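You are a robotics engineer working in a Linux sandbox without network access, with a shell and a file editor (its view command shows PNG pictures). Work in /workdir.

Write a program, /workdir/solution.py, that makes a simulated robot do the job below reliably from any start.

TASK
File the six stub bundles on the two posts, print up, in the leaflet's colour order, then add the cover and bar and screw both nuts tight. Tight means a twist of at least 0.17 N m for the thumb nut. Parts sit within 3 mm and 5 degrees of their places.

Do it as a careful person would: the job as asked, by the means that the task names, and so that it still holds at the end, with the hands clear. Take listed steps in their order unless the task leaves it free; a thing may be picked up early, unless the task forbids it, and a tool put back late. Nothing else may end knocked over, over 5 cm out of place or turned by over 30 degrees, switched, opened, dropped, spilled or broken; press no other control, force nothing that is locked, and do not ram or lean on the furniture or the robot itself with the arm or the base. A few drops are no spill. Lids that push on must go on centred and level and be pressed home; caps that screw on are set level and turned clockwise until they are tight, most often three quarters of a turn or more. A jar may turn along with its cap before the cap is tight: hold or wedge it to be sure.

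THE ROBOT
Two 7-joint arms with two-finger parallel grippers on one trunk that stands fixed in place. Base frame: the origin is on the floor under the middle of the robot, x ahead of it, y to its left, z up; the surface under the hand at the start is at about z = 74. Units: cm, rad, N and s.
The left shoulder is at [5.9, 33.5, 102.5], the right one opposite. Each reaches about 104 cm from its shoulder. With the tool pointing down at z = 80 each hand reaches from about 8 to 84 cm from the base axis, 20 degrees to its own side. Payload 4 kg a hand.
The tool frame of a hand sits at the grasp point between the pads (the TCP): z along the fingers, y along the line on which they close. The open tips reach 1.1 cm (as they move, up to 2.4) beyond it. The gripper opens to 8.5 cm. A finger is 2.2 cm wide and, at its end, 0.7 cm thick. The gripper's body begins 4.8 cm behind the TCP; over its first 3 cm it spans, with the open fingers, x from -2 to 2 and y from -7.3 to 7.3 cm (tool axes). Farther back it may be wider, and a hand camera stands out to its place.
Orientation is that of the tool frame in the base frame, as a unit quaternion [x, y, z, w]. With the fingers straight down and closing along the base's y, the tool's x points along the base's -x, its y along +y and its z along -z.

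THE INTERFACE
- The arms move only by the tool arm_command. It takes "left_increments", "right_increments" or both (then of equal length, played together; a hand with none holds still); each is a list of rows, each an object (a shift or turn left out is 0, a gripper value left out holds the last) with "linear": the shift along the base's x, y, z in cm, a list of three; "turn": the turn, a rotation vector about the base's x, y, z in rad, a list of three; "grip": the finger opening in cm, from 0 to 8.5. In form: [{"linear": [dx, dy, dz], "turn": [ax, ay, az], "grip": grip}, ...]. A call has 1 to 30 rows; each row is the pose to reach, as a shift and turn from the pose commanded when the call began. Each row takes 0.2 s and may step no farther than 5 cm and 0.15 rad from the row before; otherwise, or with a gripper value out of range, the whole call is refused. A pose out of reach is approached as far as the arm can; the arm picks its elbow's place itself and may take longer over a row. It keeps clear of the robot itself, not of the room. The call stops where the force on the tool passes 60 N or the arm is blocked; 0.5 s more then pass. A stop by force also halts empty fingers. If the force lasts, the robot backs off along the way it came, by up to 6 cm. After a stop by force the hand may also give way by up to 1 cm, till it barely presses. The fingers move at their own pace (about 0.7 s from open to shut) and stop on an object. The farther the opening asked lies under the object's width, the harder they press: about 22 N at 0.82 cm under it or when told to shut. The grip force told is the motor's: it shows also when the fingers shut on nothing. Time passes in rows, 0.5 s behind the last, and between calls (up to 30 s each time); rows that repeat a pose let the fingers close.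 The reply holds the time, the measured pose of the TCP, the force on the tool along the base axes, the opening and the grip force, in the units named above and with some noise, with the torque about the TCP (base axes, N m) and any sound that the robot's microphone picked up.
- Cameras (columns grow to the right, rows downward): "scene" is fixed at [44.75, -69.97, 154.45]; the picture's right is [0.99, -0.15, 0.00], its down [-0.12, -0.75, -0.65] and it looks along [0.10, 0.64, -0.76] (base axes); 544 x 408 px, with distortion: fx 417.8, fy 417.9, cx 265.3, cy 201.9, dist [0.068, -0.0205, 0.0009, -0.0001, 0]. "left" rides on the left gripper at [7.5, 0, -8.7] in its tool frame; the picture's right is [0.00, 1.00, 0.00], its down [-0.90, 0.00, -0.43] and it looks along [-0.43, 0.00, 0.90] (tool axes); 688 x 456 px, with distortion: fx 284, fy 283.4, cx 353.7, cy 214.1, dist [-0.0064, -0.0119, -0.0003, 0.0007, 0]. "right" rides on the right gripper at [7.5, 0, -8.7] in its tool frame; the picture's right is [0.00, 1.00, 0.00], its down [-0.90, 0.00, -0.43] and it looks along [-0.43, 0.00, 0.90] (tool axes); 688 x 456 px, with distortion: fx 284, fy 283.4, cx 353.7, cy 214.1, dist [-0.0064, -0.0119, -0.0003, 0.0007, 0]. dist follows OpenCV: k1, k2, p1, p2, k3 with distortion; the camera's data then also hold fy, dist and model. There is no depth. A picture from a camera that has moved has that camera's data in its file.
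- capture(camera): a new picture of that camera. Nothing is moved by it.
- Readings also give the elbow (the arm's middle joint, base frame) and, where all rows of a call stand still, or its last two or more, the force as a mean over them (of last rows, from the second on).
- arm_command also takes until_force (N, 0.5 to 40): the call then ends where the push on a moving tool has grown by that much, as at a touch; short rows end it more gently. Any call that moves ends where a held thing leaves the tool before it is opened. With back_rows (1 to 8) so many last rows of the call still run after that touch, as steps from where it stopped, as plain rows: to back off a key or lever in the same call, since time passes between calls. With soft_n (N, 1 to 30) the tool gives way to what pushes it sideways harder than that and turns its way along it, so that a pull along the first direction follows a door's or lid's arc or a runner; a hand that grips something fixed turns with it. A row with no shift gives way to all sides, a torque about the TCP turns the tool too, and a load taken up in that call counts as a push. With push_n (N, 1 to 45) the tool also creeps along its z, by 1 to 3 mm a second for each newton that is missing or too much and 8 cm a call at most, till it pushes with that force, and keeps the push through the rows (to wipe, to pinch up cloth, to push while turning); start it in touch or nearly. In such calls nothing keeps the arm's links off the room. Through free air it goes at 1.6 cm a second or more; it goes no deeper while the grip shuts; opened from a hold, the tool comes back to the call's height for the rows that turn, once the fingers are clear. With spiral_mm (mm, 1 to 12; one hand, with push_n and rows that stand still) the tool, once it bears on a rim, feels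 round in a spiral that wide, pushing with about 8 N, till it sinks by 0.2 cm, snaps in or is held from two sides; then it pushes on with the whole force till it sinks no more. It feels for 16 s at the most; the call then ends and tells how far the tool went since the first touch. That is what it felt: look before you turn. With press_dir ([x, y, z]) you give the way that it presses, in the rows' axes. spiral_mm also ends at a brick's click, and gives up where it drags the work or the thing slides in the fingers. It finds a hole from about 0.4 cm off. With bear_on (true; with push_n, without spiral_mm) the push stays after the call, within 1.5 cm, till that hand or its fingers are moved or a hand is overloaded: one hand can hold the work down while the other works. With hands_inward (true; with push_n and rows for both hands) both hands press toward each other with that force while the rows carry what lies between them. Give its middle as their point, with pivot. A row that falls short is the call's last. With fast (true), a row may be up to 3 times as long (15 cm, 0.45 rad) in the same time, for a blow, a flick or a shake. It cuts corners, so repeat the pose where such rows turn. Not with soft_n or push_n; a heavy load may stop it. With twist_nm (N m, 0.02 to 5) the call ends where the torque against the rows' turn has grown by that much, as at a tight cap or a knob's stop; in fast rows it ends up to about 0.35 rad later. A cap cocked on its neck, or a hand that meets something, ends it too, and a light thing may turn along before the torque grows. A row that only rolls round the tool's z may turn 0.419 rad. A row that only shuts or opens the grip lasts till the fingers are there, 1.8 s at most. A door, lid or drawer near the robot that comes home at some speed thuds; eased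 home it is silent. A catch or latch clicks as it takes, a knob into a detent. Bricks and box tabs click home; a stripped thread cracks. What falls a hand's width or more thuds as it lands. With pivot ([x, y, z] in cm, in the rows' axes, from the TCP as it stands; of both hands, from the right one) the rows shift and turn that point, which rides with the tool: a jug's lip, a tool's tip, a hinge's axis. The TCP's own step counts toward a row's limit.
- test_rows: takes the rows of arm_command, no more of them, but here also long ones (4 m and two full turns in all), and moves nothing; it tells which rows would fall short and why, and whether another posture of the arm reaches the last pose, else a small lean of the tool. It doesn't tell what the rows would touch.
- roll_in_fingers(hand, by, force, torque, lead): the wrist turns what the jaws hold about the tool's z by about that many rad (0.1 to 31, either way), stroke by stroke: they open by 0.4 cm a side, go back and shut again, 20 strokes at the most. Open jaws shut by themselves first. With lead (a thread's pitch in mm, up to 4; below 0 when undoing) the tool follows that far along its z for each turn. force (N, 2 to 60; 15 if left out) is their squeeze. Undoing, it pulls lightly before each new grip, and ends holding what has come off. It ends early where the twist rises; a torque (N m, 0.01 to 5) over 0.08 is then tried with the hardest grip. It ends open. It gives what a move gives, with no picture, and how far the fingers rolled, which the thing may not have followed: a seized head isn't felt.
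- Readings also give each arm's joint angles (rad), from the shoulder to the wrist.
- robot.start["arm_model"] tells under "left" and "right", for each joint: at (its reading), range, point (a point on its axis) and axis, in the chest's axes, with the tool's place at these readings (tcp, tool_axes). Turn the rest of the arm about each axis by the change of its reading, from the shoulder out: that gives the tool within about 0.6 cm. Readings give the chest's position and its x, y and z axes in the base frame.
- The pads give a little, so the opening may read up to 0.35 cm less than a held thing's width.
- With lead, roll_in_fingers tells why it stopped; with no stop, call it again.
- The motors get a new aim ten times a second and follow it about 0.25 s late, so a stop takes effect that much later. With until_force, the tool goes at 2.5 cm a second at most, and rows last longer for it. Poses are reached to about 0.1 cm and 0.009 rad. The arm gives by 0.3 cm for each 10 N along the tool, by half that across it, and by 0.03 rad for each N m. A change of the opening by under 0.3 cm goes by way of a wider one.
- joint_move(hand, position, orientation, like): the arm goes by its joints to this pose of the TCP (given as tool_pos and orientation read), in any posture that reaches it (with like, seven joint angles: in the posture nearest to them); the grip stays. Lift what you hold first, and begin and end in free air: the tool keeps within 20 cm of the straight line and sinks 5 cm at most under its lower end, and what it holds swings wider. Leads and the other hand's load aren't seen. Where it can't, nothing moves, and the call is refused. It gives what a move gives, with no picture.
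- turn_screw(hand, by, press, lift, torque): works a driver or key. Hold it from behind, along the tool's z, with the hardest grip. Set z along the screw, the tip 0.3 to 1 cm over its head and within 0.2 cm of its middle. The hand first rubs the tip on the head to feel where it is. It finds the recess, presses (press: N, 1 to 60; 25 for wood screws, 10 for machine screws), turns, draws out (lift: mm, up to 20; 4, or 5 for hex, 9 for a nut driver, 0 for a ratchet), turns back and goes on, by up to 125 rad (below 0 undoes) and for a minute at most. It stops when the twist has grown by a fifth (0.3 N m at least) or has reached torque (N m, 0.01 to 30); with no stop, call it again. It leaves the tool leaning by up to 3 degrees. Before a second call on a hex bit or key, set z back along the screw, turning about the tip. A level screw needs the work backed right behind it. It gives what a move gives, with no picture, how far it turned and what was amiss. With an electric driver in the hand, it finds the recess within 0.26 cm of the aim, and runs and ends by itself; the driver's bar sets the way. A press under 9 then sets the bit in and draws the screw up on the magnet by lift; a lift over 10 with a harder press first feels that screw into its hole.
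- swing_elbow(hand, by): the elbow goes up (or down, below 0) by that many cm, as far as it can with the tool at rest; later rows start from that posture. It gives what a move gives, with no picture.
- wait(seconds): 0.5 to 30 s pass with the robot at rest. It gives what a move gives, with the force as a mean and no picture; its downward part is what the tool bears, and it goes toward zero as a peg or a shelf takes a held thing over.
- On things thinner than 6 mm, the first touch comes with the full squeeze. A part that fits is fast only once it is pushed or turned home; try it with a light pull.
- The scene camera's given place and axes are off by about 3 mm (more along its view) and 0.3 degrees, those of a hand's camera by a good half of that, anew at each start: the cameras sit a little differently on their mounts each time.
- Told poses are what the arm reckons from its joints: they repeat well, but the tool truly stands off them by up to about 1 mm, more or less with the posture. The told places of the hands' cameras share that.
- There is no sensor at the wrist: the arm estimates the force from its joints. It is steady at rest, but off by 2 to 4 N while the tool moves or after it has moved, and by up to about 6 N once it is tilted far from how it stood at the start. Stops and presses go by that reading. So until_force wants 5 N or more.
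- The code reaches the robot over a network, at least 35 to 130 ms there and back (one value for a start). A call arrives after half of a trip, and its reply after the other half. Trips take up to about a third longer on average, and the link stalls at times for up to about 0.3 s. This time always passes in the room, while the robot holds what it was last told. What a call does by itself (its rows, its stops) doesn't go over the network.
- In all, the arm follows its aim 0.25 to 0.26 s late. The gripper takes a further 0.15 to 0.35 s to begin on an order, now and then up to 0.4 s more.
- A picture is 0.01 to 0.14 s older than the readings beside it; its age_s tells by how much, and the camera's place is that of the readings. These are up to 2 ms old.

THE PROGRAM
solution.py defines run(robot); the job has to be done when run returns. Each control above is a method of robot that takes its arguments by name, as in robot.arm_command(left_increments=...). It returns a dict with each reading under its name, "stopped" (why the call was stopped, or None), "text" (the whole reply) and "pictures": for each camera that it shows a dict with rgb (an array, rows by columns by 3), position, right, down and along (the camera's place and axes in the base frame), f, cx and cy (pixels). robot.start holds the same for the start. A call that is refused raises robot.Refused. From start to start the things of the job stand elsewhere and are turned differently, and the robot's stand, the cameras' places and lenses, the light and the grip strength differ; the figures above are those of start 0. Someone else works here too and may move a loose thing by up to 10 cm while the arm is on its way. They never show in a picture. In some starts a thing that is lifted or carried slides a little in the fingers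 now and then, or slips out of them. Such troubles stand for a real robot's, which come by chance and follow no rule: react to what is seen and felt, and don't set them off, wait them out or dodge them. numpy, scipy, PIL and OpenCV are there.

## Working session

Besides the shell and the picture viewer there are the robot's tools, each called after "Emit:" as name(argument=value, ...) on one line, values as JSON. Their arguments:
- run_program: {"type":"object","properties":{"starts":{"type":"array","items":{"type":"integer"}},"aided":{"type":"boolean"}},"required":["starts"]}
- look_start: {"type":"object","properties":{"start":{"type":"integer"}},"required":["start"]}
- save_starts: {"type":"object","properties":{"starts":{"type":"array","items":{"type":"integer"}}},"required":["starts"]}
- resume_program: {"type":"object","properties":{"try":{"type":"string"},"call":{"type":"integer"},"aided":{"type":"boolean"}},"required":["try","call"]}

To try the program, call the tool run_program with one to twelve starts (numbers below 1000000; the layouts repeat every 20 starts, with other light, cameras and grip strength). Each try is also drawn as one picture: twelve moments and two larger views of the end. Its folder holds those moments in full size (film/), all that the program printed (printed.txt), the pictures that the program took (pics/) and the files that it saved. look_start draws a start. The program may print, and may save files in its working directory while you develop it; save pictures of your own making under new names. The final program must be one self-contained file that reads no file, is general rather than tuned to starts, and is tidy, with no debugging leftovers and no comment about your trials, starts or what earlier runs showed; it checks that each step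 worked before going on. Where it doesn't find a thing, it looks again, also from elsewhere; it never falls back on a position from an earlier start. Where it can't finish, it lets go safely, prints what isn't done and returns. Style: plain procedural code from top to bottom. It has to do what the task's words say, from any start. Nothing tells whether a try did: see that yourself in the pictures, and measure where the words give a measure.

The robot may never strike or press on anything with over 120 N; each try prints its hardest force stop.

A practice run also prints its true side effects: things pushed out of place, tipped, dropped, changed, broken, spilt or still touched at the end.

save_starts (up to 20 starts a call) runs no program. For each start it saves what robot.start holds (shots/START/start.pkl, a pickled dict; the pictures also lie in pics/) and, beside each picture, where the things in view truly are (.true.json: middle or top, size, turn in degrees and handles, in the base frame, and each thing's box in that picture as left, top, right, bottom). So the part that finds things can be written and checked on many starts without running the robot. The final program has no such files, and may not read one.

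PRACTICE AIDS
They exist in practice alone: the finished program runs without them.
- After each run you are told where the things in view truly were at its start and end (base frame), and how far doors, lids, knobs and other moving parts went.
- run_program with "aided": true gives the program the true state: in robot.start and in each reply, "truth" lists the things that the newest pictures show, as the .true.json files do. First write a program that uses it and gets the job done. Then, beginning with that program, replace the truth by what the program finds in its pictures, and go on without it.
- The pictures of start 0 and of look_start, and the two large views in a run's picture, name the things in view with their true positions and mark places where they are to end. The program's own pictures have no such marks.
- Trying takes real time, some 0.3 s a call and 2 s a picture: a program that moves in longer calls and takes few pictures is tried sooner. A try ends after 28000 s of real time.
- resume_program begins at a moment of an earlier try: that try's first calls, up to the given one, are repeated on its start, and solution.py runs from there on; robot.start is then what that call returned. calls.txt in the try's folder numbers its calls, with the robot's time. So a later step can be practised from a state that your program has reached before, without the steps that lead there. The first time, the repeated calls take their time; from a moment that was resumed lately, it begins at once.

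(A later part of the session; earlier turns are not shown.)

```bash
cd /workdir; mkdir -p dev; cat > dev/base.py <<'EOF'
import numpy as np, cv2, pickle, json
from scipy.spatial.transform import Rotation as Rot
np.set_printoptions(precision=3, suppress=True, linewidth=160)
S = {}
def init(robot):
    S['robot'] = robot; S['r'] = robot.start
def pose(h):
    r = S['r']
    return np.array(r[h+'_tool_pos'], float), Rot.from_quat(r[h+'_orientation']).as_matrix()
def Rz(a): return Rot.from_rotvec([0,0,a]).as_matrix()
def Ry(a): return Rot.from_rotvec([0,a,0]).as_matrix()
def Rx(a): return Rot.from_rotvec([a,0,0]).as_matrix()
DOWN = np.diag([-1.,1,-1])
def cmd(h, rows, **kw):
    r = S['robot'].arm_command(**{h+'_increments': rows}, **kw)
    S['r'] = r
    if r['stopped']: print('STOP', r['stopped'])
    return r
def goto(h, p, R=None, grip=None, step=4.0, rstep=0.13, hold=0, **kw):
    while True:
        p0, R0 = pose(h)
        d = np.array(p, float) - p0
        w = Rot.from_matrix(R @ R0.T).as_rotvec() if R is not None else np.zeros(3)
        n = int(max(1, np.ceil(np.linalg.norm(d)/step), np.ceil(np.linalg.norm(w)/rstep)))
        rows = [dict(linear=(d*i/n).tolist(), turn=(w*i/n).tolist()) for i in range(1, n+1)]
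        rows += [dict(rows[-1]) for _ in range(hold)]
        if grip is not None:
            for r in rows: r['grip'] = grip
        r = cmd(h, rows[:30], **kw)
        if len(rows) <= 30 or r['stopped']: return r
CAM = np.array([7.5,0,-8.7]); ALONG = np.array([-0.43,0,0.903])
def lookat(h, target, R, dist):
    c = np.array(target) - R @ ALONG * dist
    return goto(h, c - R @ CAM, R)
def save(name, obj): pickle.dump(obj, open(name+'.pkl','wb'))
def thing(r, name):
    return [t for t in r['truth'] if name in t['name']]
EOF
cat > dev/e1.py <<'EOF'
def run(robot):
    init(robot)
    import os
    print(os.getcwd(), os.listdir('.'), [m for m in dir(robot) if not m.startswith('_')])
    print(robot.start.get('truth'))
    r = goto('left', [40,35,110])
    print(r['text']); print(r.keys(), r['pictures'].keys())
    r = goto('right', [66,-14,108], Ry(-0.95)@DOWN)
    print(r['text']); print(r.keys(), r['pictures'].keys())
    r = robot.capture(camera='right'); print(r['text'], r.keys()); save('leaf0', r)
    r = goto('right', [78,-14,105], Ry(-0.95)@DOWN)
    r = robot.capture(camera='right'); save('leaf1', r)
    r = goto('right', [60,-14,105], DOWN)
    r = goto('right', [50,3,90], DOWN)
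    r = robot.capture(camera='right'); save('file0', r)
    r = goto('right', [42,-6,92], Rz(np.radians(70))@DOWN)
    r = goto('right', [44,-2,88], Rz(np.radians(70))@Ry(-0.6)@DOWN)
    r = robot.capture(camera='right'); save('file1', r)
    r = goto('right', [56,-9,92], DOWN)
    r = goto('right', [58,-9,78], DOWN)
    r = robot.capture(camera='right'); save('nut', r)
    r = goto('right', [56,-9,92], DOWN)
    r = goto('right', [46,-30,105], DOWN)
    r = goto('left', [78,19,100], DOWN)
    r = goto('left', [82,17,82], Rz(np.radians(-27))@DOWN)
    r = robot.capture(camera='left'); save('cover', r)
    print(r['text'])
    r = goto('left', [65,14,85], DOWN)
    r = goto('left', [65,14,80], DOWN)
    r = robot.capture(camera='left'); save('yellow', r)
EOF
cat dev/base.py dev/e1.py > solution.py
```

```text
(no output)
```

Emit:
run_program(starts=[0], aided=true)

```text
start 0: the program ran to its end; ended at 35 s after 22 calls; force stops 0; side effects: none; picture: runs/003_start0/film.png
truly, at the start (base frame, cm): two-post bill file middle [45.7, 3.1, 78.4], turned -161.0 degrees; blue stub bundle middle [71.0, -33.0, 74.4], turned 55.0 degrees; yellow stub bundle middle [62.5, 14.0, 74.4], turned -92.0 degrees; orange stub bundle middle [67.6, -3.7, 74.4], turned -120.0 degrees; green stub bundle middle [49.3, 31.9, 74.4], turned -165.0 degrees; pink stub bundle middle [45.5, 17.7, 74.4], turned 13.0 degrees; purple stub bundle middle [46.7, -33.9, 74.4], turned 32.0 degrees; red file cover middle [77.8, 19.4, 75.3], turned -117.0 degrees; clamp bar middle [84.1, 16.1, 75.4], turned -117.0 degrees; thumb nut middle [76.9, 5.0, 74.7], turned -15.0 degrees; thumb nut middle [55.8, -9.2, 74.7], turned 117.0 degrees
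truly, at the end (base frame, cm): two-post bill file middle [45.7, 3.1, 78.4], turned -161.0 degrees; blue stub bundle middle [71.0, -33.0, 74.4], turned 55.0 degrees; yellow stub bundle middle [62.5, 14.0, 74.4], turned -92.0 degrees; orange stub bundle middle [67.6, -3.7, 74.4], turned -120.0 degrees; green stub bundle middle [49.3, 31.9, 74.4], turned -165.0 degrees; pink stub bundle middle [45.5, 17.7, 74.4], turned 13.0 degrees; purple stub bundle middle [46.7, -33.9, 74.4], turned 32.0 degrees; red file cover middle [77.8, 19.4, 75.3], turned -117.0 degrees; clamp bar middle [84.1, 16.1, 75.4], turned -117.0 degrees; thumb nut middle [76.9, 5.0, 74.7], turned -15.0 degrees; thumb nut middle [55.8, -9.2, 74.7], turned 117.0 degrees; cover rest middle [80.2, 18.1, 74.6], turned -117.0 degrees; filing leaflet middle [94.3, -13.8, 87.3], turned -87.0 degrees
 117.0, 'tilt': 0, 'foot_top_z': [74.0, 75.4]}]
time_s: 1.8
left_tool_pos: [39.98, 35.02, 110.01]
left_orientation: [0.0, 1.0, -0.001, 0.0]
left_force: [0.7, -2.0, 0.2]
left_torque: [0.11, 0.07, -0.17]
left_width: 8.51
left_grip_force: 0.1
left_joint angles: [-0.935, 0.155, -1.009, 1.593, 0.131, 1.466, 3.06]
left_elbow: [8.9, 38.29, 144.1]
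right_tool_pos: [44.56, -11.01, 107.42]
right_orientation: [-0.001, 1.0, 0.0, 0.0]
right_force: [-0.3, -0.2, 0.0]
right_torque: [-0.05, -0.12, 0.03]
right_width: 8.51
right_grip_force: 0.1
right_joint angles: [0.187, 0.363, -0.489, 1.367, 0.168, 1.454, 2.475]
right_elbow: [20.51, -30.87, 141.9]
left joints allow a turn about the tool's z of: [0.0, -6.109]
chest position: [0.01, 0.01, 102.48]
chest axes: [[1.0, 0.0, 0.0], [0.0, 1.0, 0.0], [0.0, 0.0, 1.0]]
dict_keys(['stopped', 'text', 'time_s', 'left_tool_pos', 'left_orientation', 'left_force', 'left_torque', 'left_width', 'left_grip_force', 'left_joint angles', 'left_elbow', 'right_tool_pos', 'right_orientation', 'right_force', 'right_torque', 'right_width', 'right_grip_force', 'right_joint angles', 'right_elbow', "left joints allow a turn about the tool's z of", 'chest position', 'chest axes', 'truth', 'pictures']) dict_keys([])
time_s: 4.5
left_tool_pos: [39.99, 35.01, 110.01]
left_orientation: [0.0, 1.0, 0.0, 0.0]
left_force: [-0.9, -0.4, 1.6]
left_torque: [-0.03, -0.09, -0.12]
left_width: 8.51
left_grip_force: 0.2
left_joint angles: [-0.93, 0.155, -1.007, 1.592, 0.131, 1.468, 3.058]
left_elbow: [8.9, 38.29, 144.1]
right_tool_pos: [66.0, -14.02, 107.97]
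right_orientation: [0.001, 0.889, 0.002, 0.457]
right_force: [-1.9, -0.6, 0.1]
right_torque: [-0.05, -0.13, 0.0]
right_width: 8.51
right_grip_force: 0.0
right_joint angles: [0.599, 0.309, 0.136, 1.817, 1.216, 0.37, 1.625]
right_elbow: [16.99, -26.2, 142.52]
right joints allow a turn about the tool's z of: [6.283, -1.396]
chest position: [0.01, 0.01, 102.48]
chest axes: [[1.0, 0.0, 0.0], [0.0, 1.0, 0.0], [0.0, 0.0, 1.0]]
dict_keys(['stopped', 'text', 'time_s', 'left_tool_pos', 'left_orientation', 'left_force', 'left_torque', 'left_width', 'left_grip_force', 'left_joint angles', 'left_elbow', 'right_tool_pos', 'right_orientation', 'right_force', 'right_torque', 'right_width', 'right_grip_force', 'right_joint angles', 'right_elbow', "right joints allow a turn about the tool's z of", 'chest position', 'chest axes', 'truth', 'pictures']) dict_keys([])
taken dict_keys(['stopped', 'text', 'taken', 'truth', 'pictures'])
taken
```

```bash
cd /workdir; ls -R runs/003_start0; head -c 1200 runs/003_start0/printed.txt; cat runs/003_start0/calls.txt | cut -c1-200
```

```text
runs/003_start0:
calls.txt
cover.pkl
file0.pkl
file1.pkl
film
film.png
leaf0.pkl
leaf1.pkl
nut.pkl
pics
printed.txt
solution.py
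yellow.pkl

runs/003_start0/film:
00_0s.png
01_6s.png
02_6s.png
03_13s.png
04_13s.png
05_19s.png
06_19s.png
07_26s.png
08_26s.png
09_32s.png
10_32s.png
11_35s.png

runs/003_start0/pics:
000_left.json
000_left.png
000_right.json
000_right.png
000_scene.json
000_scene.png
003_right.json
003_right.png
006_right.json
006_right.png
009_right.json
009_right.png
013_right.json
013_right.png
017_right.json
017_right.png
024_left.json
024_left.png
027_left.json
027_left.png
/workdir/runs/003_start0 ['.link', 'solution.py', 'printed.txt', 'pics'] ['Refused', 'start']
[{'name': 'two-post bill file', 'centre': [45.7, 3.1, 78.4], 'size': [18.0, 8.5, 8.8], 'yaw': -161.0, 'tilt': 0, 'foot_top_z': [74.0, 82.8]}, {'name': 'blue stub bundle', 'centre': [71.0, -33.0, 74.4], 'size': [15.0, 5.6, 0.9], 'yaw': 55.0, 'tilt': 0, 'foot_top_z': [74.0, 74.9]}, {'name': 'yellow stub bundle', 'centre': [62.5, 14.0, 74.4], 'size': [15.0, 5.6, 0.9], 'yaw': -92.0, 'tilt': 0, 'foot_top_z': [74.0, 74.9]}, {'name': 'orange stub bundle', 'centre': [67.6, -3.7, 74.4], 'size': [15.0, 5.6, 0.9], 'yaw': -120.0, 'tilt': 0, 'foot_top_z': [74.0, 74.9]}, {'name': 'green stub bundle', 'centre': [49.3, 31.9, 74.4], 'size': [15.0, 5.6, 0.9], 'yaw': -165.0, 'tilt': 0, 'foot_top_z': [74.0, 74.9]}, {'name': 'pink stub bundle', 'centre': [45.5, 17.7, 74.4], 'size': [15.0, 5.6, 0.9], 'yaw': 13.0, 'tilt': 0, 'foot_top_z': [74.0, 74.9]}, {'name': 'purple stub bundle', 'centre': [46.7, -33.9, 74.4], 'size': [15.0, 5.6, 0.9], 'yaw': 32.0, 'tilt': 0, 'foot_top_z': [74.0, 74.9]}, {'name': 'red file cover', 'centre': [77.8, 19.4, 75.3], 'size': [15.4, 5.8, 0.3], 'yaw': -117.0, 'tilt': 0, 'foot_top_z':1 1.8 s arm_command
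2 4.5 s arm_command
3 4.6 s capture
4 6.1 s arm_command
5 6.2 s capture
6 8.6 s arm_command
7 10.6 s arm_command
8 10.7 s capture
9 13.3 s arm_command
10 14.9 s arm_command
11 15.0 s capture
12 17.9 s arm_command
13 19.3 s arm_command
14 19.4 s capture
15 20.9 s arm_command
16 23.1 s arm_command
17 26.3 s arm_command
18 32.0 s arm_command
19 32.1 s capture
20 34.1 s arm_command
21 35.2 s arm_command
22 35.3 s capture
```

View /workdir/runs/003_start0/film.png

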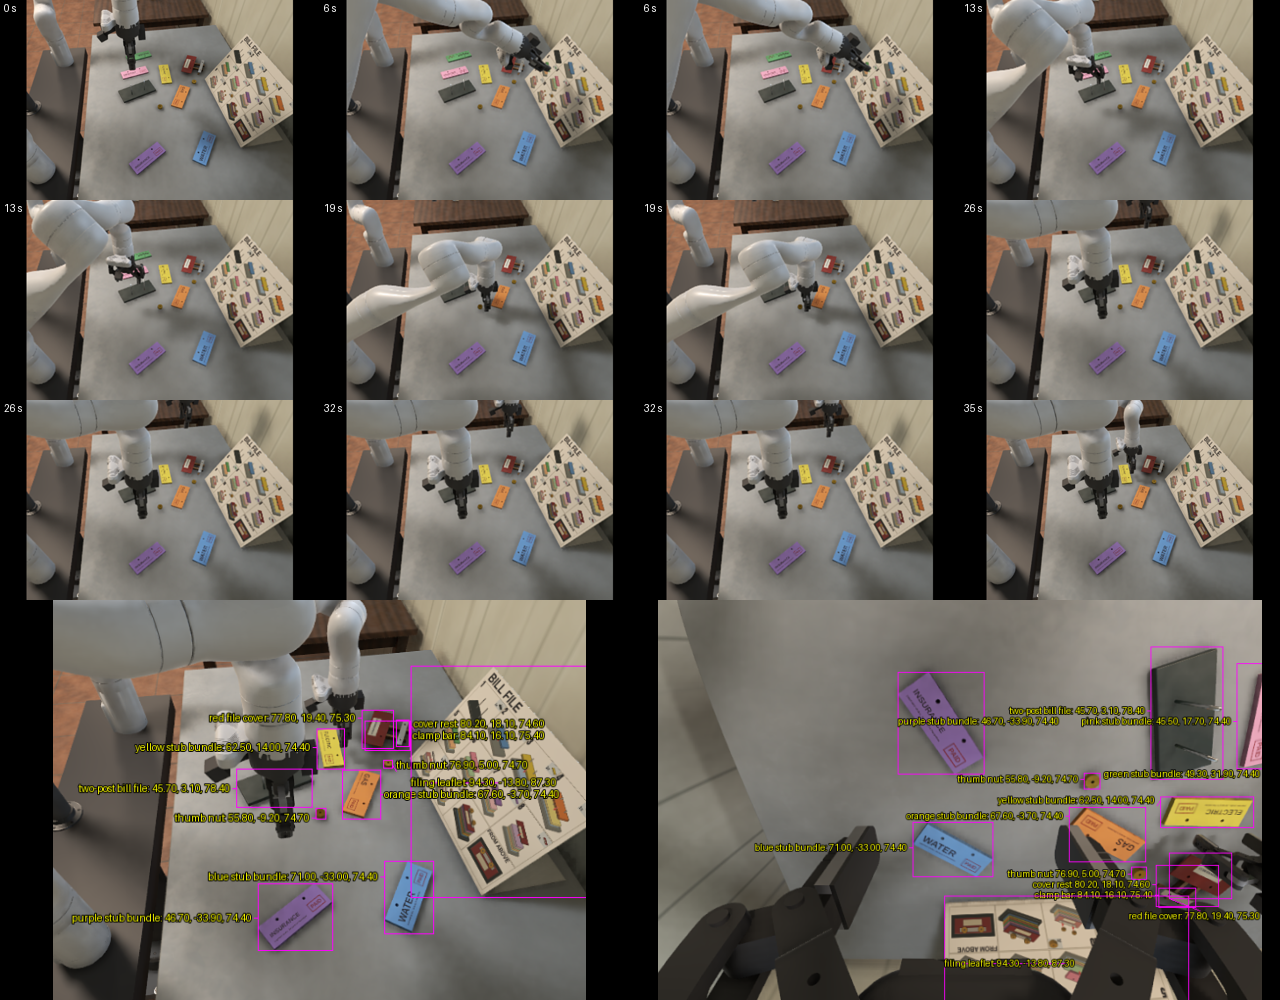

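```bash
cd /workdir; cat > dev/mont.py <<'EOF'
import sys,cv2,numpy as np
# usage: mont.py out cols scale rot files...
out,cols,scale,rot=sys.argv[1],int(sys.argv[2]),float(sys.argv[3]),int(sys.argv[4])
ims=[]
for f in sys.argv[5:]:
    crop=None
    if ':' in f:
        f,c=f.split(':'); crop=list(map(int,c.split(',')))
    im=cv2.imread(f)
    if crop: im=im[crop[1]:crop[3],crop[0]:crop[2]]
    if rot: im=im[::-1,::-1]
    im=cv2.resize(im,None,fx=scale,fy=scale,interpolation=cv2.INTER_CUBIC if scale>1 else cv2.INTER_AREA)
    cv2.putText(im,'/'.join(f.split('/')[-3::2] if 'pics' in f else f.split('/')[-2:])[:-4],(3,12),0,0.4,(0,255,255),1)
    ims.append(im)
H=max(i.shape[0] for i in ims);W=max(i.shape[1] for i in ims)
rows=-(-len(ims)//cols)
M=np.zeros((rows*H,cols*W,3),np.uint8)
for k,i in enumerate(ims): M[k//cols*H:k//cols*H+i.shape[0],k%cols*W:k%cols*W+i.shape[1]]=i
cv2.imwrite(out,M)
EOF
P=runs/003_start0/pics; python3 dev/mont.py tmp/a.png 1 2.4 1 $P/006_right.png; python3 dev/mont.py tmp/b.png 2 1.1 0 $P/003_right.png $P/009_right.png $P/013_right.png $P/017_right.png $P/024_left.png $P/027_left.png
```

```text
(no output)
```

View /workdir/tmp/a.png

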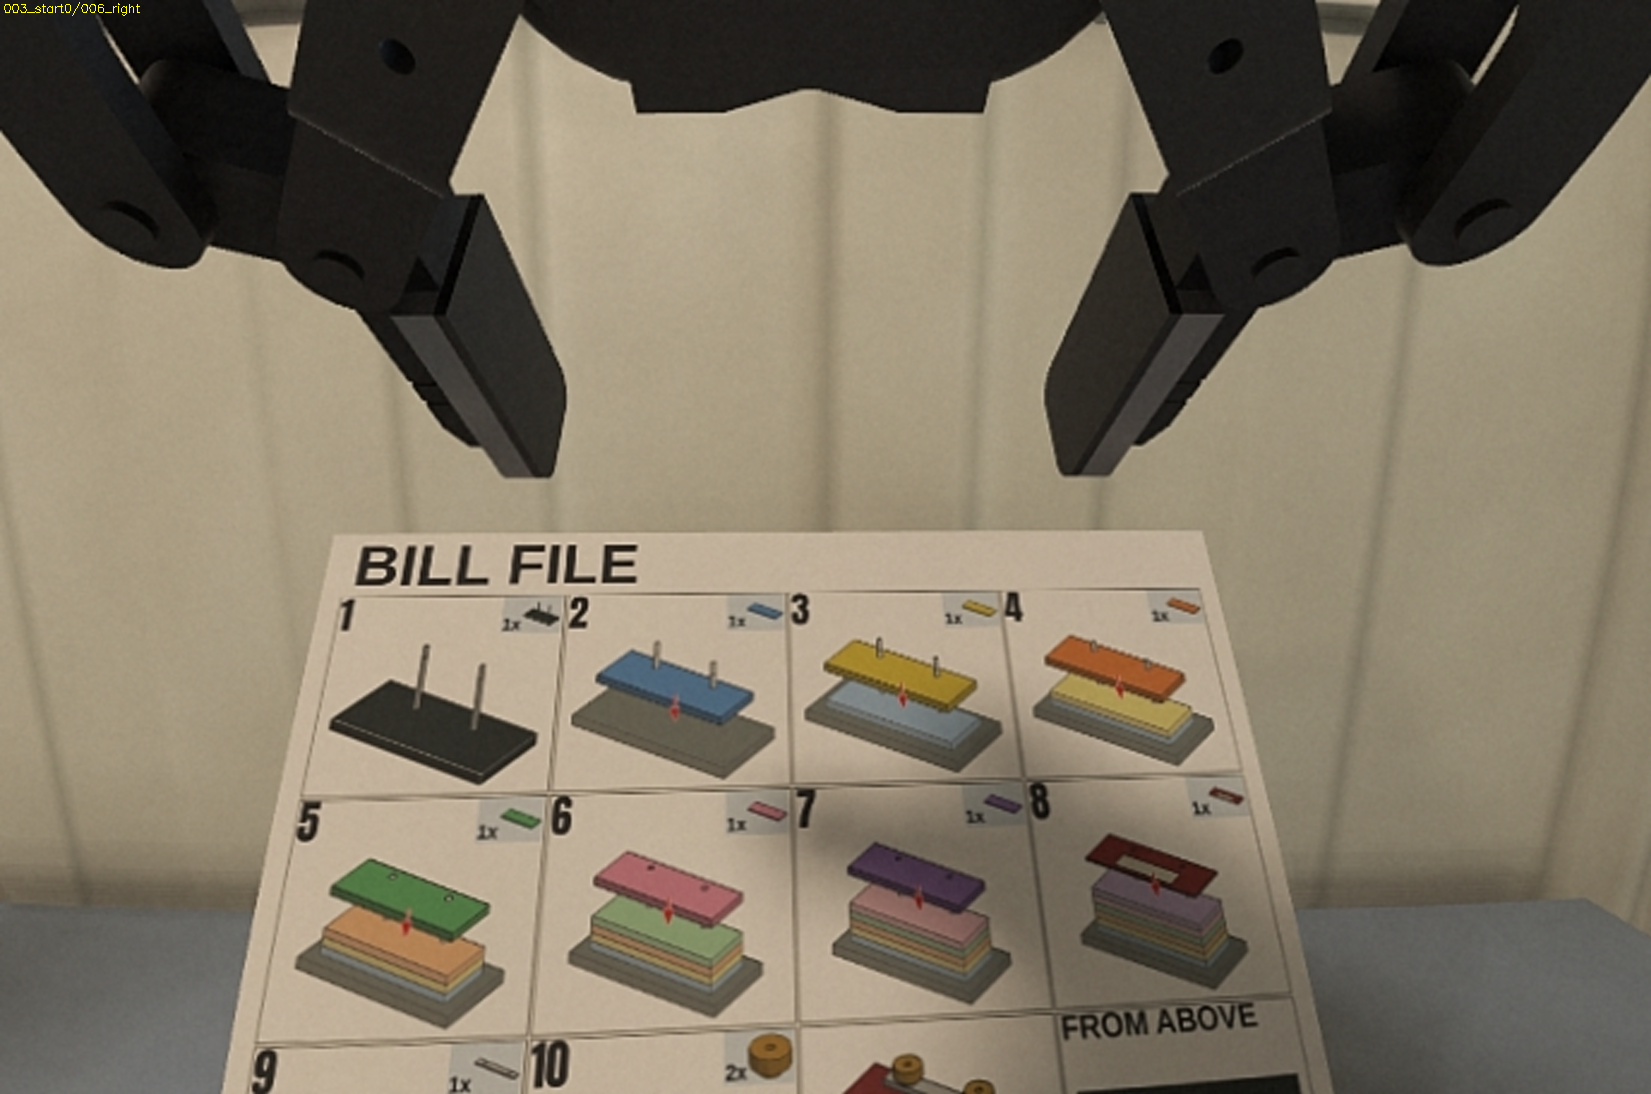

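View /workdir/tmp/b.png

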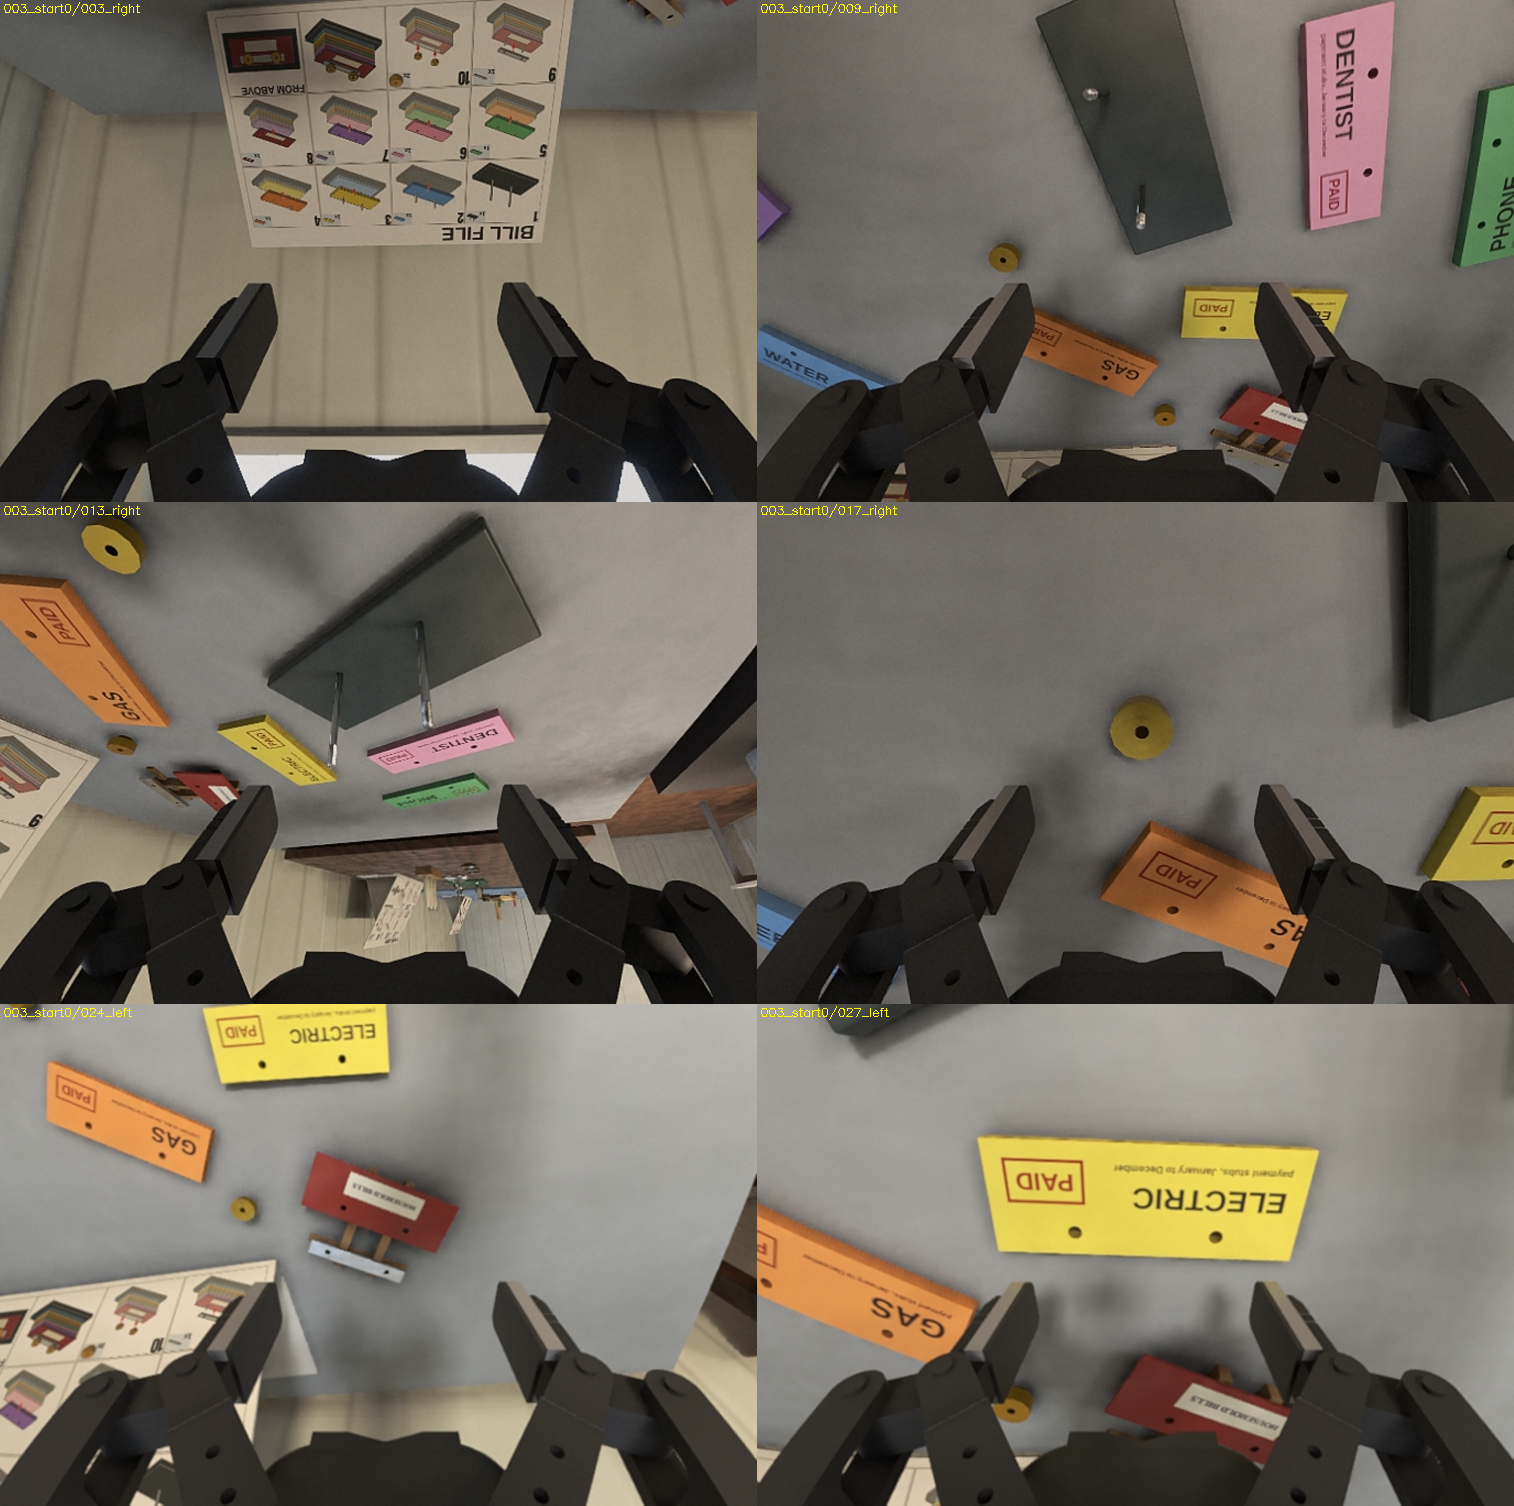

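```bash
cd /workdir; cat > dev/geo.py <<'EOF'
import numpy as np, cv2, json, pickle
np.set_printoptions(precision=3, suppress=True, linewidth=160)
def load(path):
    p = json.load(open(path[:-4]+'.json')); p['rgb'] = cv2.imread(path)[:,:,::-1].copy()
    return p
def axes(p):
    A = np.array([p['right'], p['down'], p['along']], float)
    u, _, v = np.linalg.svd(A); return u @ v
def project(p, X):
    c = (np.asarray(X, float) - p['position']) @ axes(p).T
    z = np.maximum(c[..., 2], 1e-3)
    x, y = c[..., 0]/z, c[..., 1]/z
    k1,k2,p1,p2,k3 = p['dist']; r2 = np.minimum(x*x+y*y, 2.6)
    g = 1 + r2*(k1 + r2*(k2 + r2*k3))
    return np.stack([p['f']*(x*g + 2*p1*x*y + p2*(r2+2*x*x)) + p['cx'], p['fy']*(y*g + p1*(r2+2*y*y) + 2*p2*x*y) + p['cy']], -1)
def ray(p, uv):
    K = np.array([[p['f'],0,p['cx']],[0,p['fy'],p['cy']],[0,0,1]])
    n = cv2.undistortPoints(np.array(uv, float).reshape(-1,1,2), K, np.array(p['dist'], float)).reshape(-1,2)
    return np.c_[n, np.ones(len(n))] @ axes(p)
def onplane(p, uv, z):
    d = ray(p, uv); o = np.array(p['position'])
    return o + d*((z-o[2])/d[:,2:3])
def ortho(p, c, yaw, w, h, res):
    u = (np.arange(int(w*res))+0.5)/res - w/2; v = h/2 - (np.arange(int(h*res))+0.5)/res
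    U, V = np.meshgrid(u, v); cs, sn = np.cos(yaw), np.sin(yaw)
    X = np.stack([c[0]+cs*U-sn*V, c[1]+sn*U+cs*V, np.full_like(U, c[2])], -1)
    m = project(p, X).astype(np.float32)
    return cv2.remap(p['rgb'], m[...,0], m[...,1], cv2.INTER_CUBIC)
def grid(im, res):
    im = im.copy(); H, W = im.shape[:2]
    for i in range(-15, 16):
        for j in range(-15, 16):
            cv2.circle(im, (int(W/2+i*res), int(H/2+j*res)), 2 if i==j==0 else 1, (0,255,255), -1)
    return im
EOF
cd dev; python3 -c "
from geo import *
P='../runs/003_start0/pics/'
r=np.radians
a=grid(ortho(load(P+'027_left.png'),[62.5,14,74.9],r(-92),20,12,40),40)
b=grid(ortho(load(P+'009_right.png'),[45.7,3.1,75.2],r(-161),20,12,40),40)
c=grid(ortho(load(P+'024_left.png'),[80.2,18.1,75.5],r(-117),20,14,40),40)
d=grid(ortho(load(P+'017_right.png'),[55.8,-9.2,75.4],0,5,3.5,160),160)
cv2.imwrite('../tmp/a.png',np.vstack([np.hstack([a,b]),np.hstack([c,d])])[:,:,::-1])
"; cd ..; P=runs/003_start0/pics; python3 dev/mont.py tmp/b.png 3 4 0 $P/013_right.png:280,100,410,250 $P/009_right.png:270,70,400,220 $P/003_right.png:195,0,355,100
```

```text
(no output)
```

View /workdir/tmp/a.png

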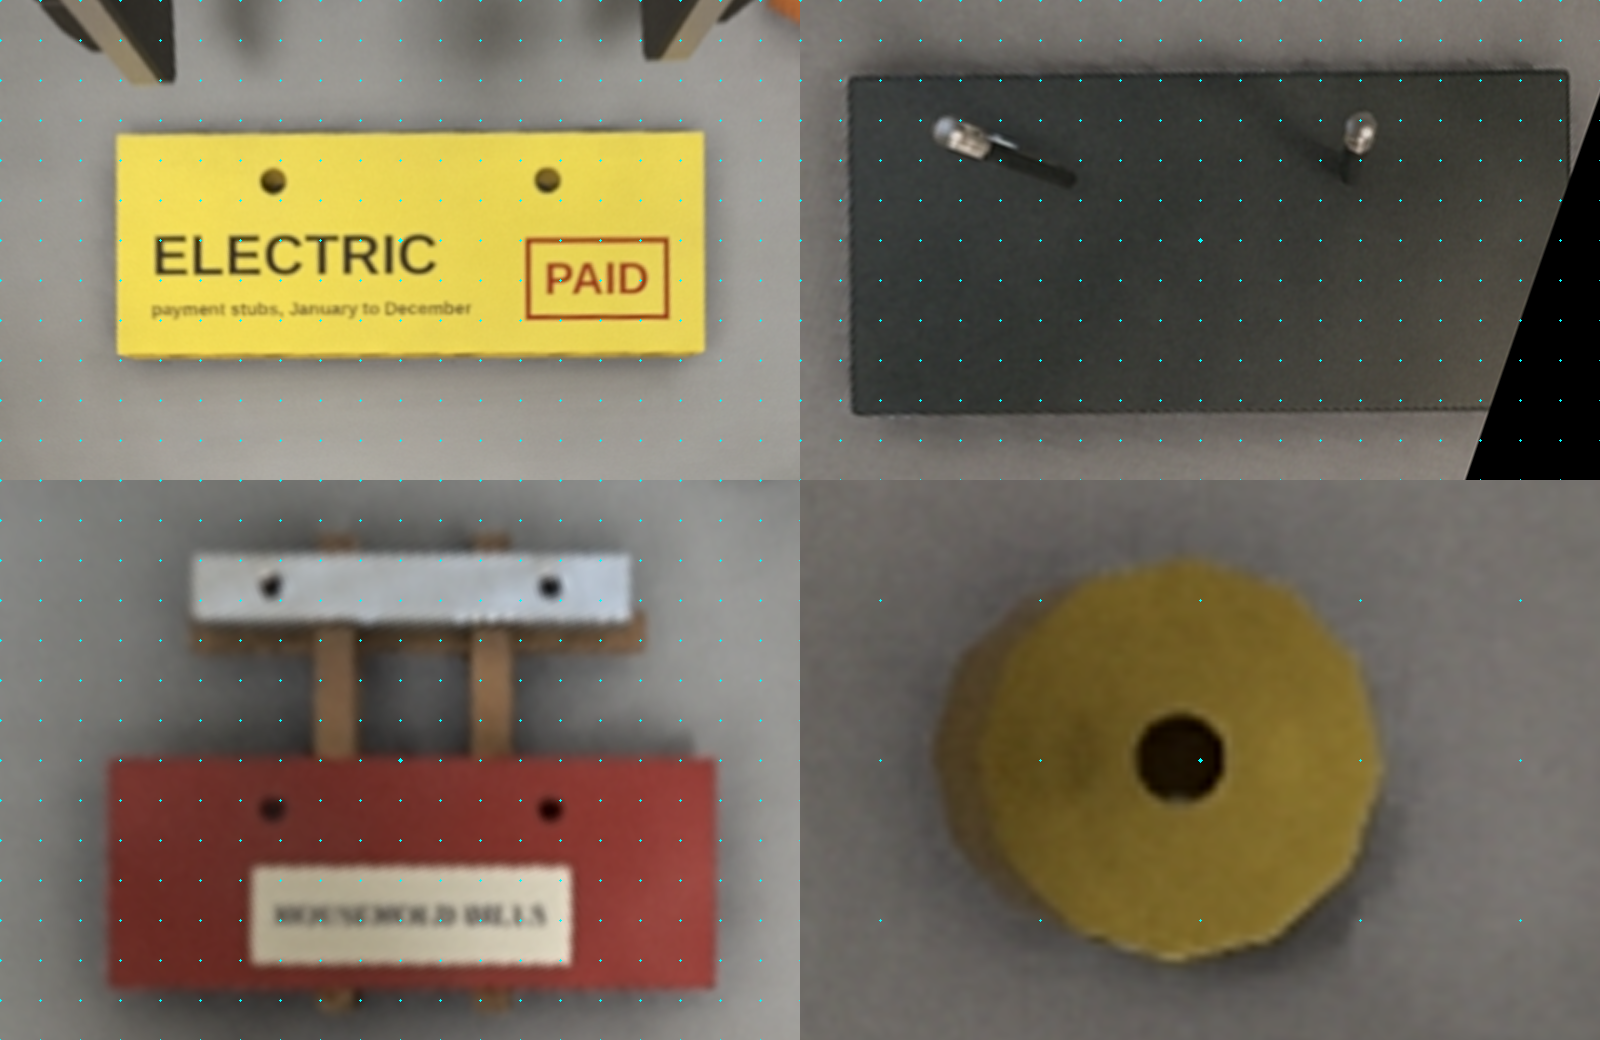

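View /workdir/tmp/b.png

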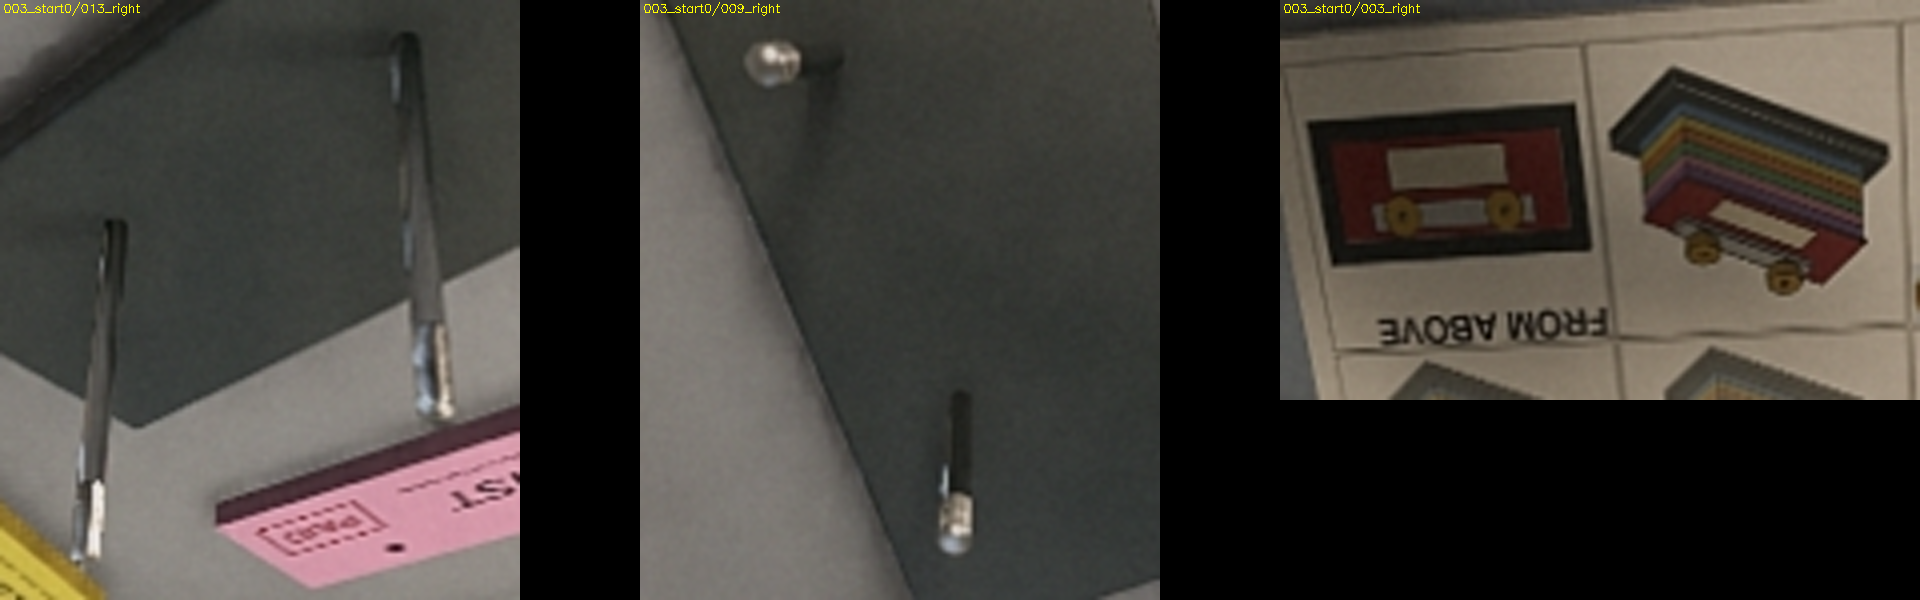

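```bash
cd /workdir; tail -22 runs/003_start0/printed.txt | cut -c1-300 | head -5; python3 -c "
import json,pickle,numpy as np
for s in range(20):
    T={}
    for c in ['scene','left','right']:
        for t in json.load(open(f'shots/{s}/pics/000_{c}.true.json'))['things']:
            T[(t['name'],tuple(t['centre']))]=t
    d=pickle.load(open(f'shots/{s}/start.pkl','rb'))
    L=np.array([6,33.5]);R=np.array([6,-33.5])
    f=lambda t:'%.0f/%.0f'%(np.linalg.norm(t['centre'][:2]-L),np.linalg.norm(t['centre'][:2]-R))
    print(s,' '.join('%s %s'%(t['name'][:3],f(t)) for t in T.values() if 'rest' not in t['name']),'q7',d['left_joint angles'][6],d['right_joint angles'][6])
print(set(str([d['chest position'],d['arm_model']['left']['point'][0]]+[(p['cx'],p['cy'],p['fy'],p['dist']) for k,p in d['pictures'].items() if k!='scene']) for d in [pickle.load(open(f'shots/{s}/start.pkl','rb')) for s in range(20)]))
"

```

```text
left_tool_pos: [39.99, 35.01, 110.01]
left_orientation: [0.0, 1.0, 0.0, 0.0]
left_force: [-0.9, -0.4, 1.6]
left_torque: [-0.03, -0.09, -0.12]
left_width: 8.51
0 two 50/54 blu 93/65 yel 60/74 ora 72/68 gre 43/78 pin 43/65 pur 79/41 red 73/89 cla 80/93 thu 76/81 thu 66/55 q7 2.667 2.475
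1 two 79/70 blu 73/29 yel 55/68 ora 85/63 gre 54/85 pin 43/59 pur 59/47 red 68/82 cla 75/87 thu 90/52 thu 96/64 q7 2.527 2.449
2 two 77/45 blu 101/61 yel 51/76 ora 97/70 gre 68/92 pin 48/52 pur 78/69 red 76/86 cla 83/92 thu 68/51 thu 87/70 q7 2.517 2.51
3 two 40/59 blu 79/37 yel 66/94 ora 80/63 gre 49/83 pin 54/49 pur 64/43 red 63/78 cla 69/84 thu 58/67 thu 94/57 q7 2.522 2.494
4 two 76/63 blu 105/72 yel 55/72 ora 84/53 gre 37/66 pin 57/40 pur 69/34 red 71/77 cla 77/83 thu 67/67 thu 94/73 q7 2.391 2.44
5 two 76/69 blu 109/65 yel 63/76 ora 91/61 gre 47/83 pin 53/59 pur 65/44 red 72/86 cla 79/92 thu 89/70 thu 97/71 q7 2.513 2.522
6 two 40/62 blu 87/55 yel 56/69 ora 77/65 gre 55/87 pin 34/80 pur 75/39 red 71/87 cla 77/94 thu 61/50 thu 53/49 q7 -2.712 2.505
7 two 68/62 blu 80/35 yel 59/73 ora 55/53 gre 65/98 pin 35/75 pur 63/34 red 67/86 cla 74/91 thu 72/47 thu 76/57 q7 2.704 2.478
8 two 73/60 blu 100/65 yel 61/68 ora 73/32 gre 38/60 pin 55/46 pur 84/52 red 71/84 cla 78/88 thu 83/75 thu 98/72 q7 2.519 2.543
9 two 79/67 blu 88/40 yel 64/48 ora 100/65 gre 66/92 pin 64/72 pur 89/54 red 79/88 cla 86/92 thu 78/47 thu 76/51 q7 2.513 -2.686
10 two 75/69 blu 68/41 yel 60/75 ora 103/70 gre 57/88 pin 54/63 pur 85/57 red 68/83 cla 75/89 thu 76/81 thu 91/71 q7 2.45 2.468
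11 two 78/65 blu 89/45 yel 59/65 ora 62/46 gre 73/93 pin 51/77 pur 73/36 red 72/80 cla 78/87 thu 81/48 thu 90/63 q7 2.519 2.44
12 two 72/65 blu 82/63 yel 52/70 ora 90/52 gre 74/96 pin 34/75 pur 63/40 red 69/80 cla 76/86 thu 108/66 thu 91/62 q7 2.833 2.487
13 two 65/69 blu 77/44 yel 59/82 ora 87/65 gre 52/88 pin 41/67 pur 55/51 red 68/90 cla 75/96 thu 73/54 thu 84/56 q7 -2.791 2.492
14 two 65/63 blu 74/41 yel 81/82 ora 93/72 gre 44/73 pin 67/100 pur 79/61 red 62/80 cla 69/86 thu 91/60 thu 89/63 q7 2.637 2.576
15 two 71/74 blu 73/37 yel 68/97 ora 86/65 gre 38/72 pin 46/63 pur 58/49 red 69/87 cla 76/92 thu 72/55 thu 84/53 q7 2.697 2.457
16 two 64/46 blu 89/46 yel 59/72 ora 97/70 gre 54/89 pin 45/54 pur 73/65 red 66/84 cla 73/89 thu 81/58 thu 87/52 q7 2.541 2.491
17 two 63/69 blu 86/71 yel 57/79 ora 50/56 gre 44/88 pin 42/69 pur 63/53 red 67/92 cla 73/99 thu 97/72 thu 66/82 q7 -2.461 2.48
18 two 82/57 blu 89/36 yel 69/65 ora 103/67 gre 56/73 pin 59/56 pur 70/38 red 79/78 cla 86/83 thu 85/70 thu 92/71 q7 2.484 -2.592
19 two 69/61 blu 95/57 yel 76/96 ora 84/56 gre 44/81 pin 86/76 pur 52/50 red 55/75 cla 62/80 thu 63/70 thu 76/34 q7 2.77 2.48
{'[[-0.0, -0.0, 102.48], [6.0, 33.0, -12.84], (353.7, 214.1, 283.4, array([-0.0064, -0.0119, -0.0003,  0.0007,  0.    ])), (353.7, 214.1, 283.4, array([-0.0064, -0.0119, -0.0003,  0.0007,  0.    ]))]', '[[-0.01, -0.0, 102.47], [6.0, 33.0, -12.84], (353.7, 214.1, 283.4, array([-0.0064, -0.0119, -0.0003,  0.0007,  0.    ])), (353.7, 214.1, 283.4, array([-0.0064, -0.0119, -0.0003,  0.0007,  0.    ]))]', '[[0.02, 0.01, 102.47], [6.0, 33.0, -12.84], (353.7, 214.1, 283.4, array([-0.0064, -0.0119, -0.0003,  0.0007,  0.    ])), (353.7, 214.1, 283.4, array([-0.0064, -0.0119, -0.0003,  0.0007,  0.    ]))]', '[[0.02, -0.01, 102.48], [6.0, 33.0, -12.84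], (353.7, 214.1, 283.4, array([-0.0064, -0.0119, -0.0003,  0.0007,  0.    ])), (353.7, 214.1, 283.4, array([-0.0064, -0.0119, -0.0003,  0.0007,  0.    ]))]', '[[0.02, -0.0, 102.46], [6.0, 33.0, -12.84], (353.7, 214.1, 283.4, array([-0.0064, -0.0119, -0.0003,  0.0007,  0.    ])), (353.7, 214.1, 283.4, array([-0.0064, -0.0119, -0.0003,  0.0007,  0.    ]))]', '[[-0.02, -0.01, 102.49], [6.0, 33.0, -12.84], (353.7, 214.1, 283.4, array([-0.0064, -0.0119, -0.0003,  0.0007,  0.    ])), (353.7, 214.1, 283.4, array([-0.0064, -0.0119, -0.0003,  0.0007,  0.    ]))]', '[[0.02, -0.0, 102.49], [6.0, 33.0, -12.84], (353.7, 214.1, 283.4, array([-0.0064, -0.0119, -0.0003,  0.0007,  0.    ])), (353.7, 214.1, 283.4, array([-0.0064, -0.0119, -0.0003,  0.0007,  0.    ]))]', '[[0.0, 0.01, 102.47], [6.0, 33.0, -12.84], (353.7, 214.1, 283.4, array([-0.0064, -0.0119, -0.0003,  0.0007,  0.    ])), (353.7, 214.1, 283.4, array([-0.0064, -0.0119, -0.0003,  0.0007,  0.    ]))]', '[[-0.01, 0.01, 102.49], [6.0, 33.0, -12.84], (353.7, 214.1, 283.4, array([-0.0064, -0.0119, -0.0003,  0.0007,  0.    ])), (353.7, 214.1, 283.4, array([-0.0064, -0.0119, -0.0003,  0.0007,  0.    ]))]', '[[0.01, 0.01, 102.48], [6.0, 33.0, -12.84], (353.7, 214.1, 283.4, array([-0.0064, -0.0119, -0.0003,  0.0007,  0.    ])), (353.7, 214.1, 283.4, array([-0.0064, -0.0119, -0.0003,  0.0007,  0.    ]))]', '[[0.01, -0.01, 102.47], [6.0, 33.0, -12.84], (353.7, 214.1, 283.4, array([-0.0064, -0.0119, -0.0003,  0.0007,  0.    ])), (353.7, 214.1, 283.4, array([-0.0064, -0.0119, -0.0003,  0.0007,  0.    ]))]', '[[-0.02, -0.03, 102.47], [6.0, 33.0, -12.84], (353.7, 214.1, 283.4, array([-0.0064, -0.0119, -0.0003,  0.0007,  0.    ])), (353.7, 214.1, 283.4, array([-0.0064, -0.0119, -0.0003,  0.0007,  0.    ]))]', '[[0.0, 0.01, 102.48], [6.0,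 33.0, -12.84], (353.7, 214.1, 283.4, array([-0.0064, -0.0119, -0.0003,  0.0007,  0.    ])), (353.7, 214.1, 283.4, array([-0.0064, -0.0119, -0.0003,  0.0007,  0.    ]))]', '[[0.0, -0.02, 102.49], [6.0, 33.0, -12.84], (353.7, 214.1, 283.4, array([-0.0064, -0.0119, -0.0003,  0.0007,  0.    ])), (353.7, 214.1, 283.4, array([-0.0064, -0.0119, -0.0003,  0.0007,  0.    ]))]', '[[0.01, 0.02, 102.47], [6.0, 33.0, -12.84], (353.7, 214.1, 283.4, array([-0.0064, -0.0119, -0.0003,  0.0007,  0.    ])), (353.7, 214.1, 283.4, array([-0.0064, -0.0119, -0.0003,  0.0007,  0.    ]))]', '[[-0.01, -0.02, 102.48], [6.0, 33.0, -12.84], (353.7, 214.1, 283.4, array([-0.0064, -0.0119, -0.0003,  0.0007,  0.    ])), (353.7, 214.1, 283.4, array([-0.0064, -0.0119, -0.0003,  0.0007,  0.    ]))]', '[[-0.02, 0.01, 102.47], [6.0, 33.0, -12.84], (353.7, 214.1, 283.4, array([-0.0064, -0.0119, -0.0003,  0.0007,  0.    ])), (353.7, 214.1, 283.4, array([-0.0064, -0.0119, -0.0003,  0.0007,  0.    ]))]', '[[0.0, -0.01, 102.49], [6.0, 33.0, -12.84], (353.7, 214.1, 283.4, array([-0.0064, -0.0119, -0.0003,  0.0007,  0.    ])), (353.7, 214.1, 283.4, array([-0.0064, -0.0119, -0.0003,  0.0007,  0.    ]))]'}
```

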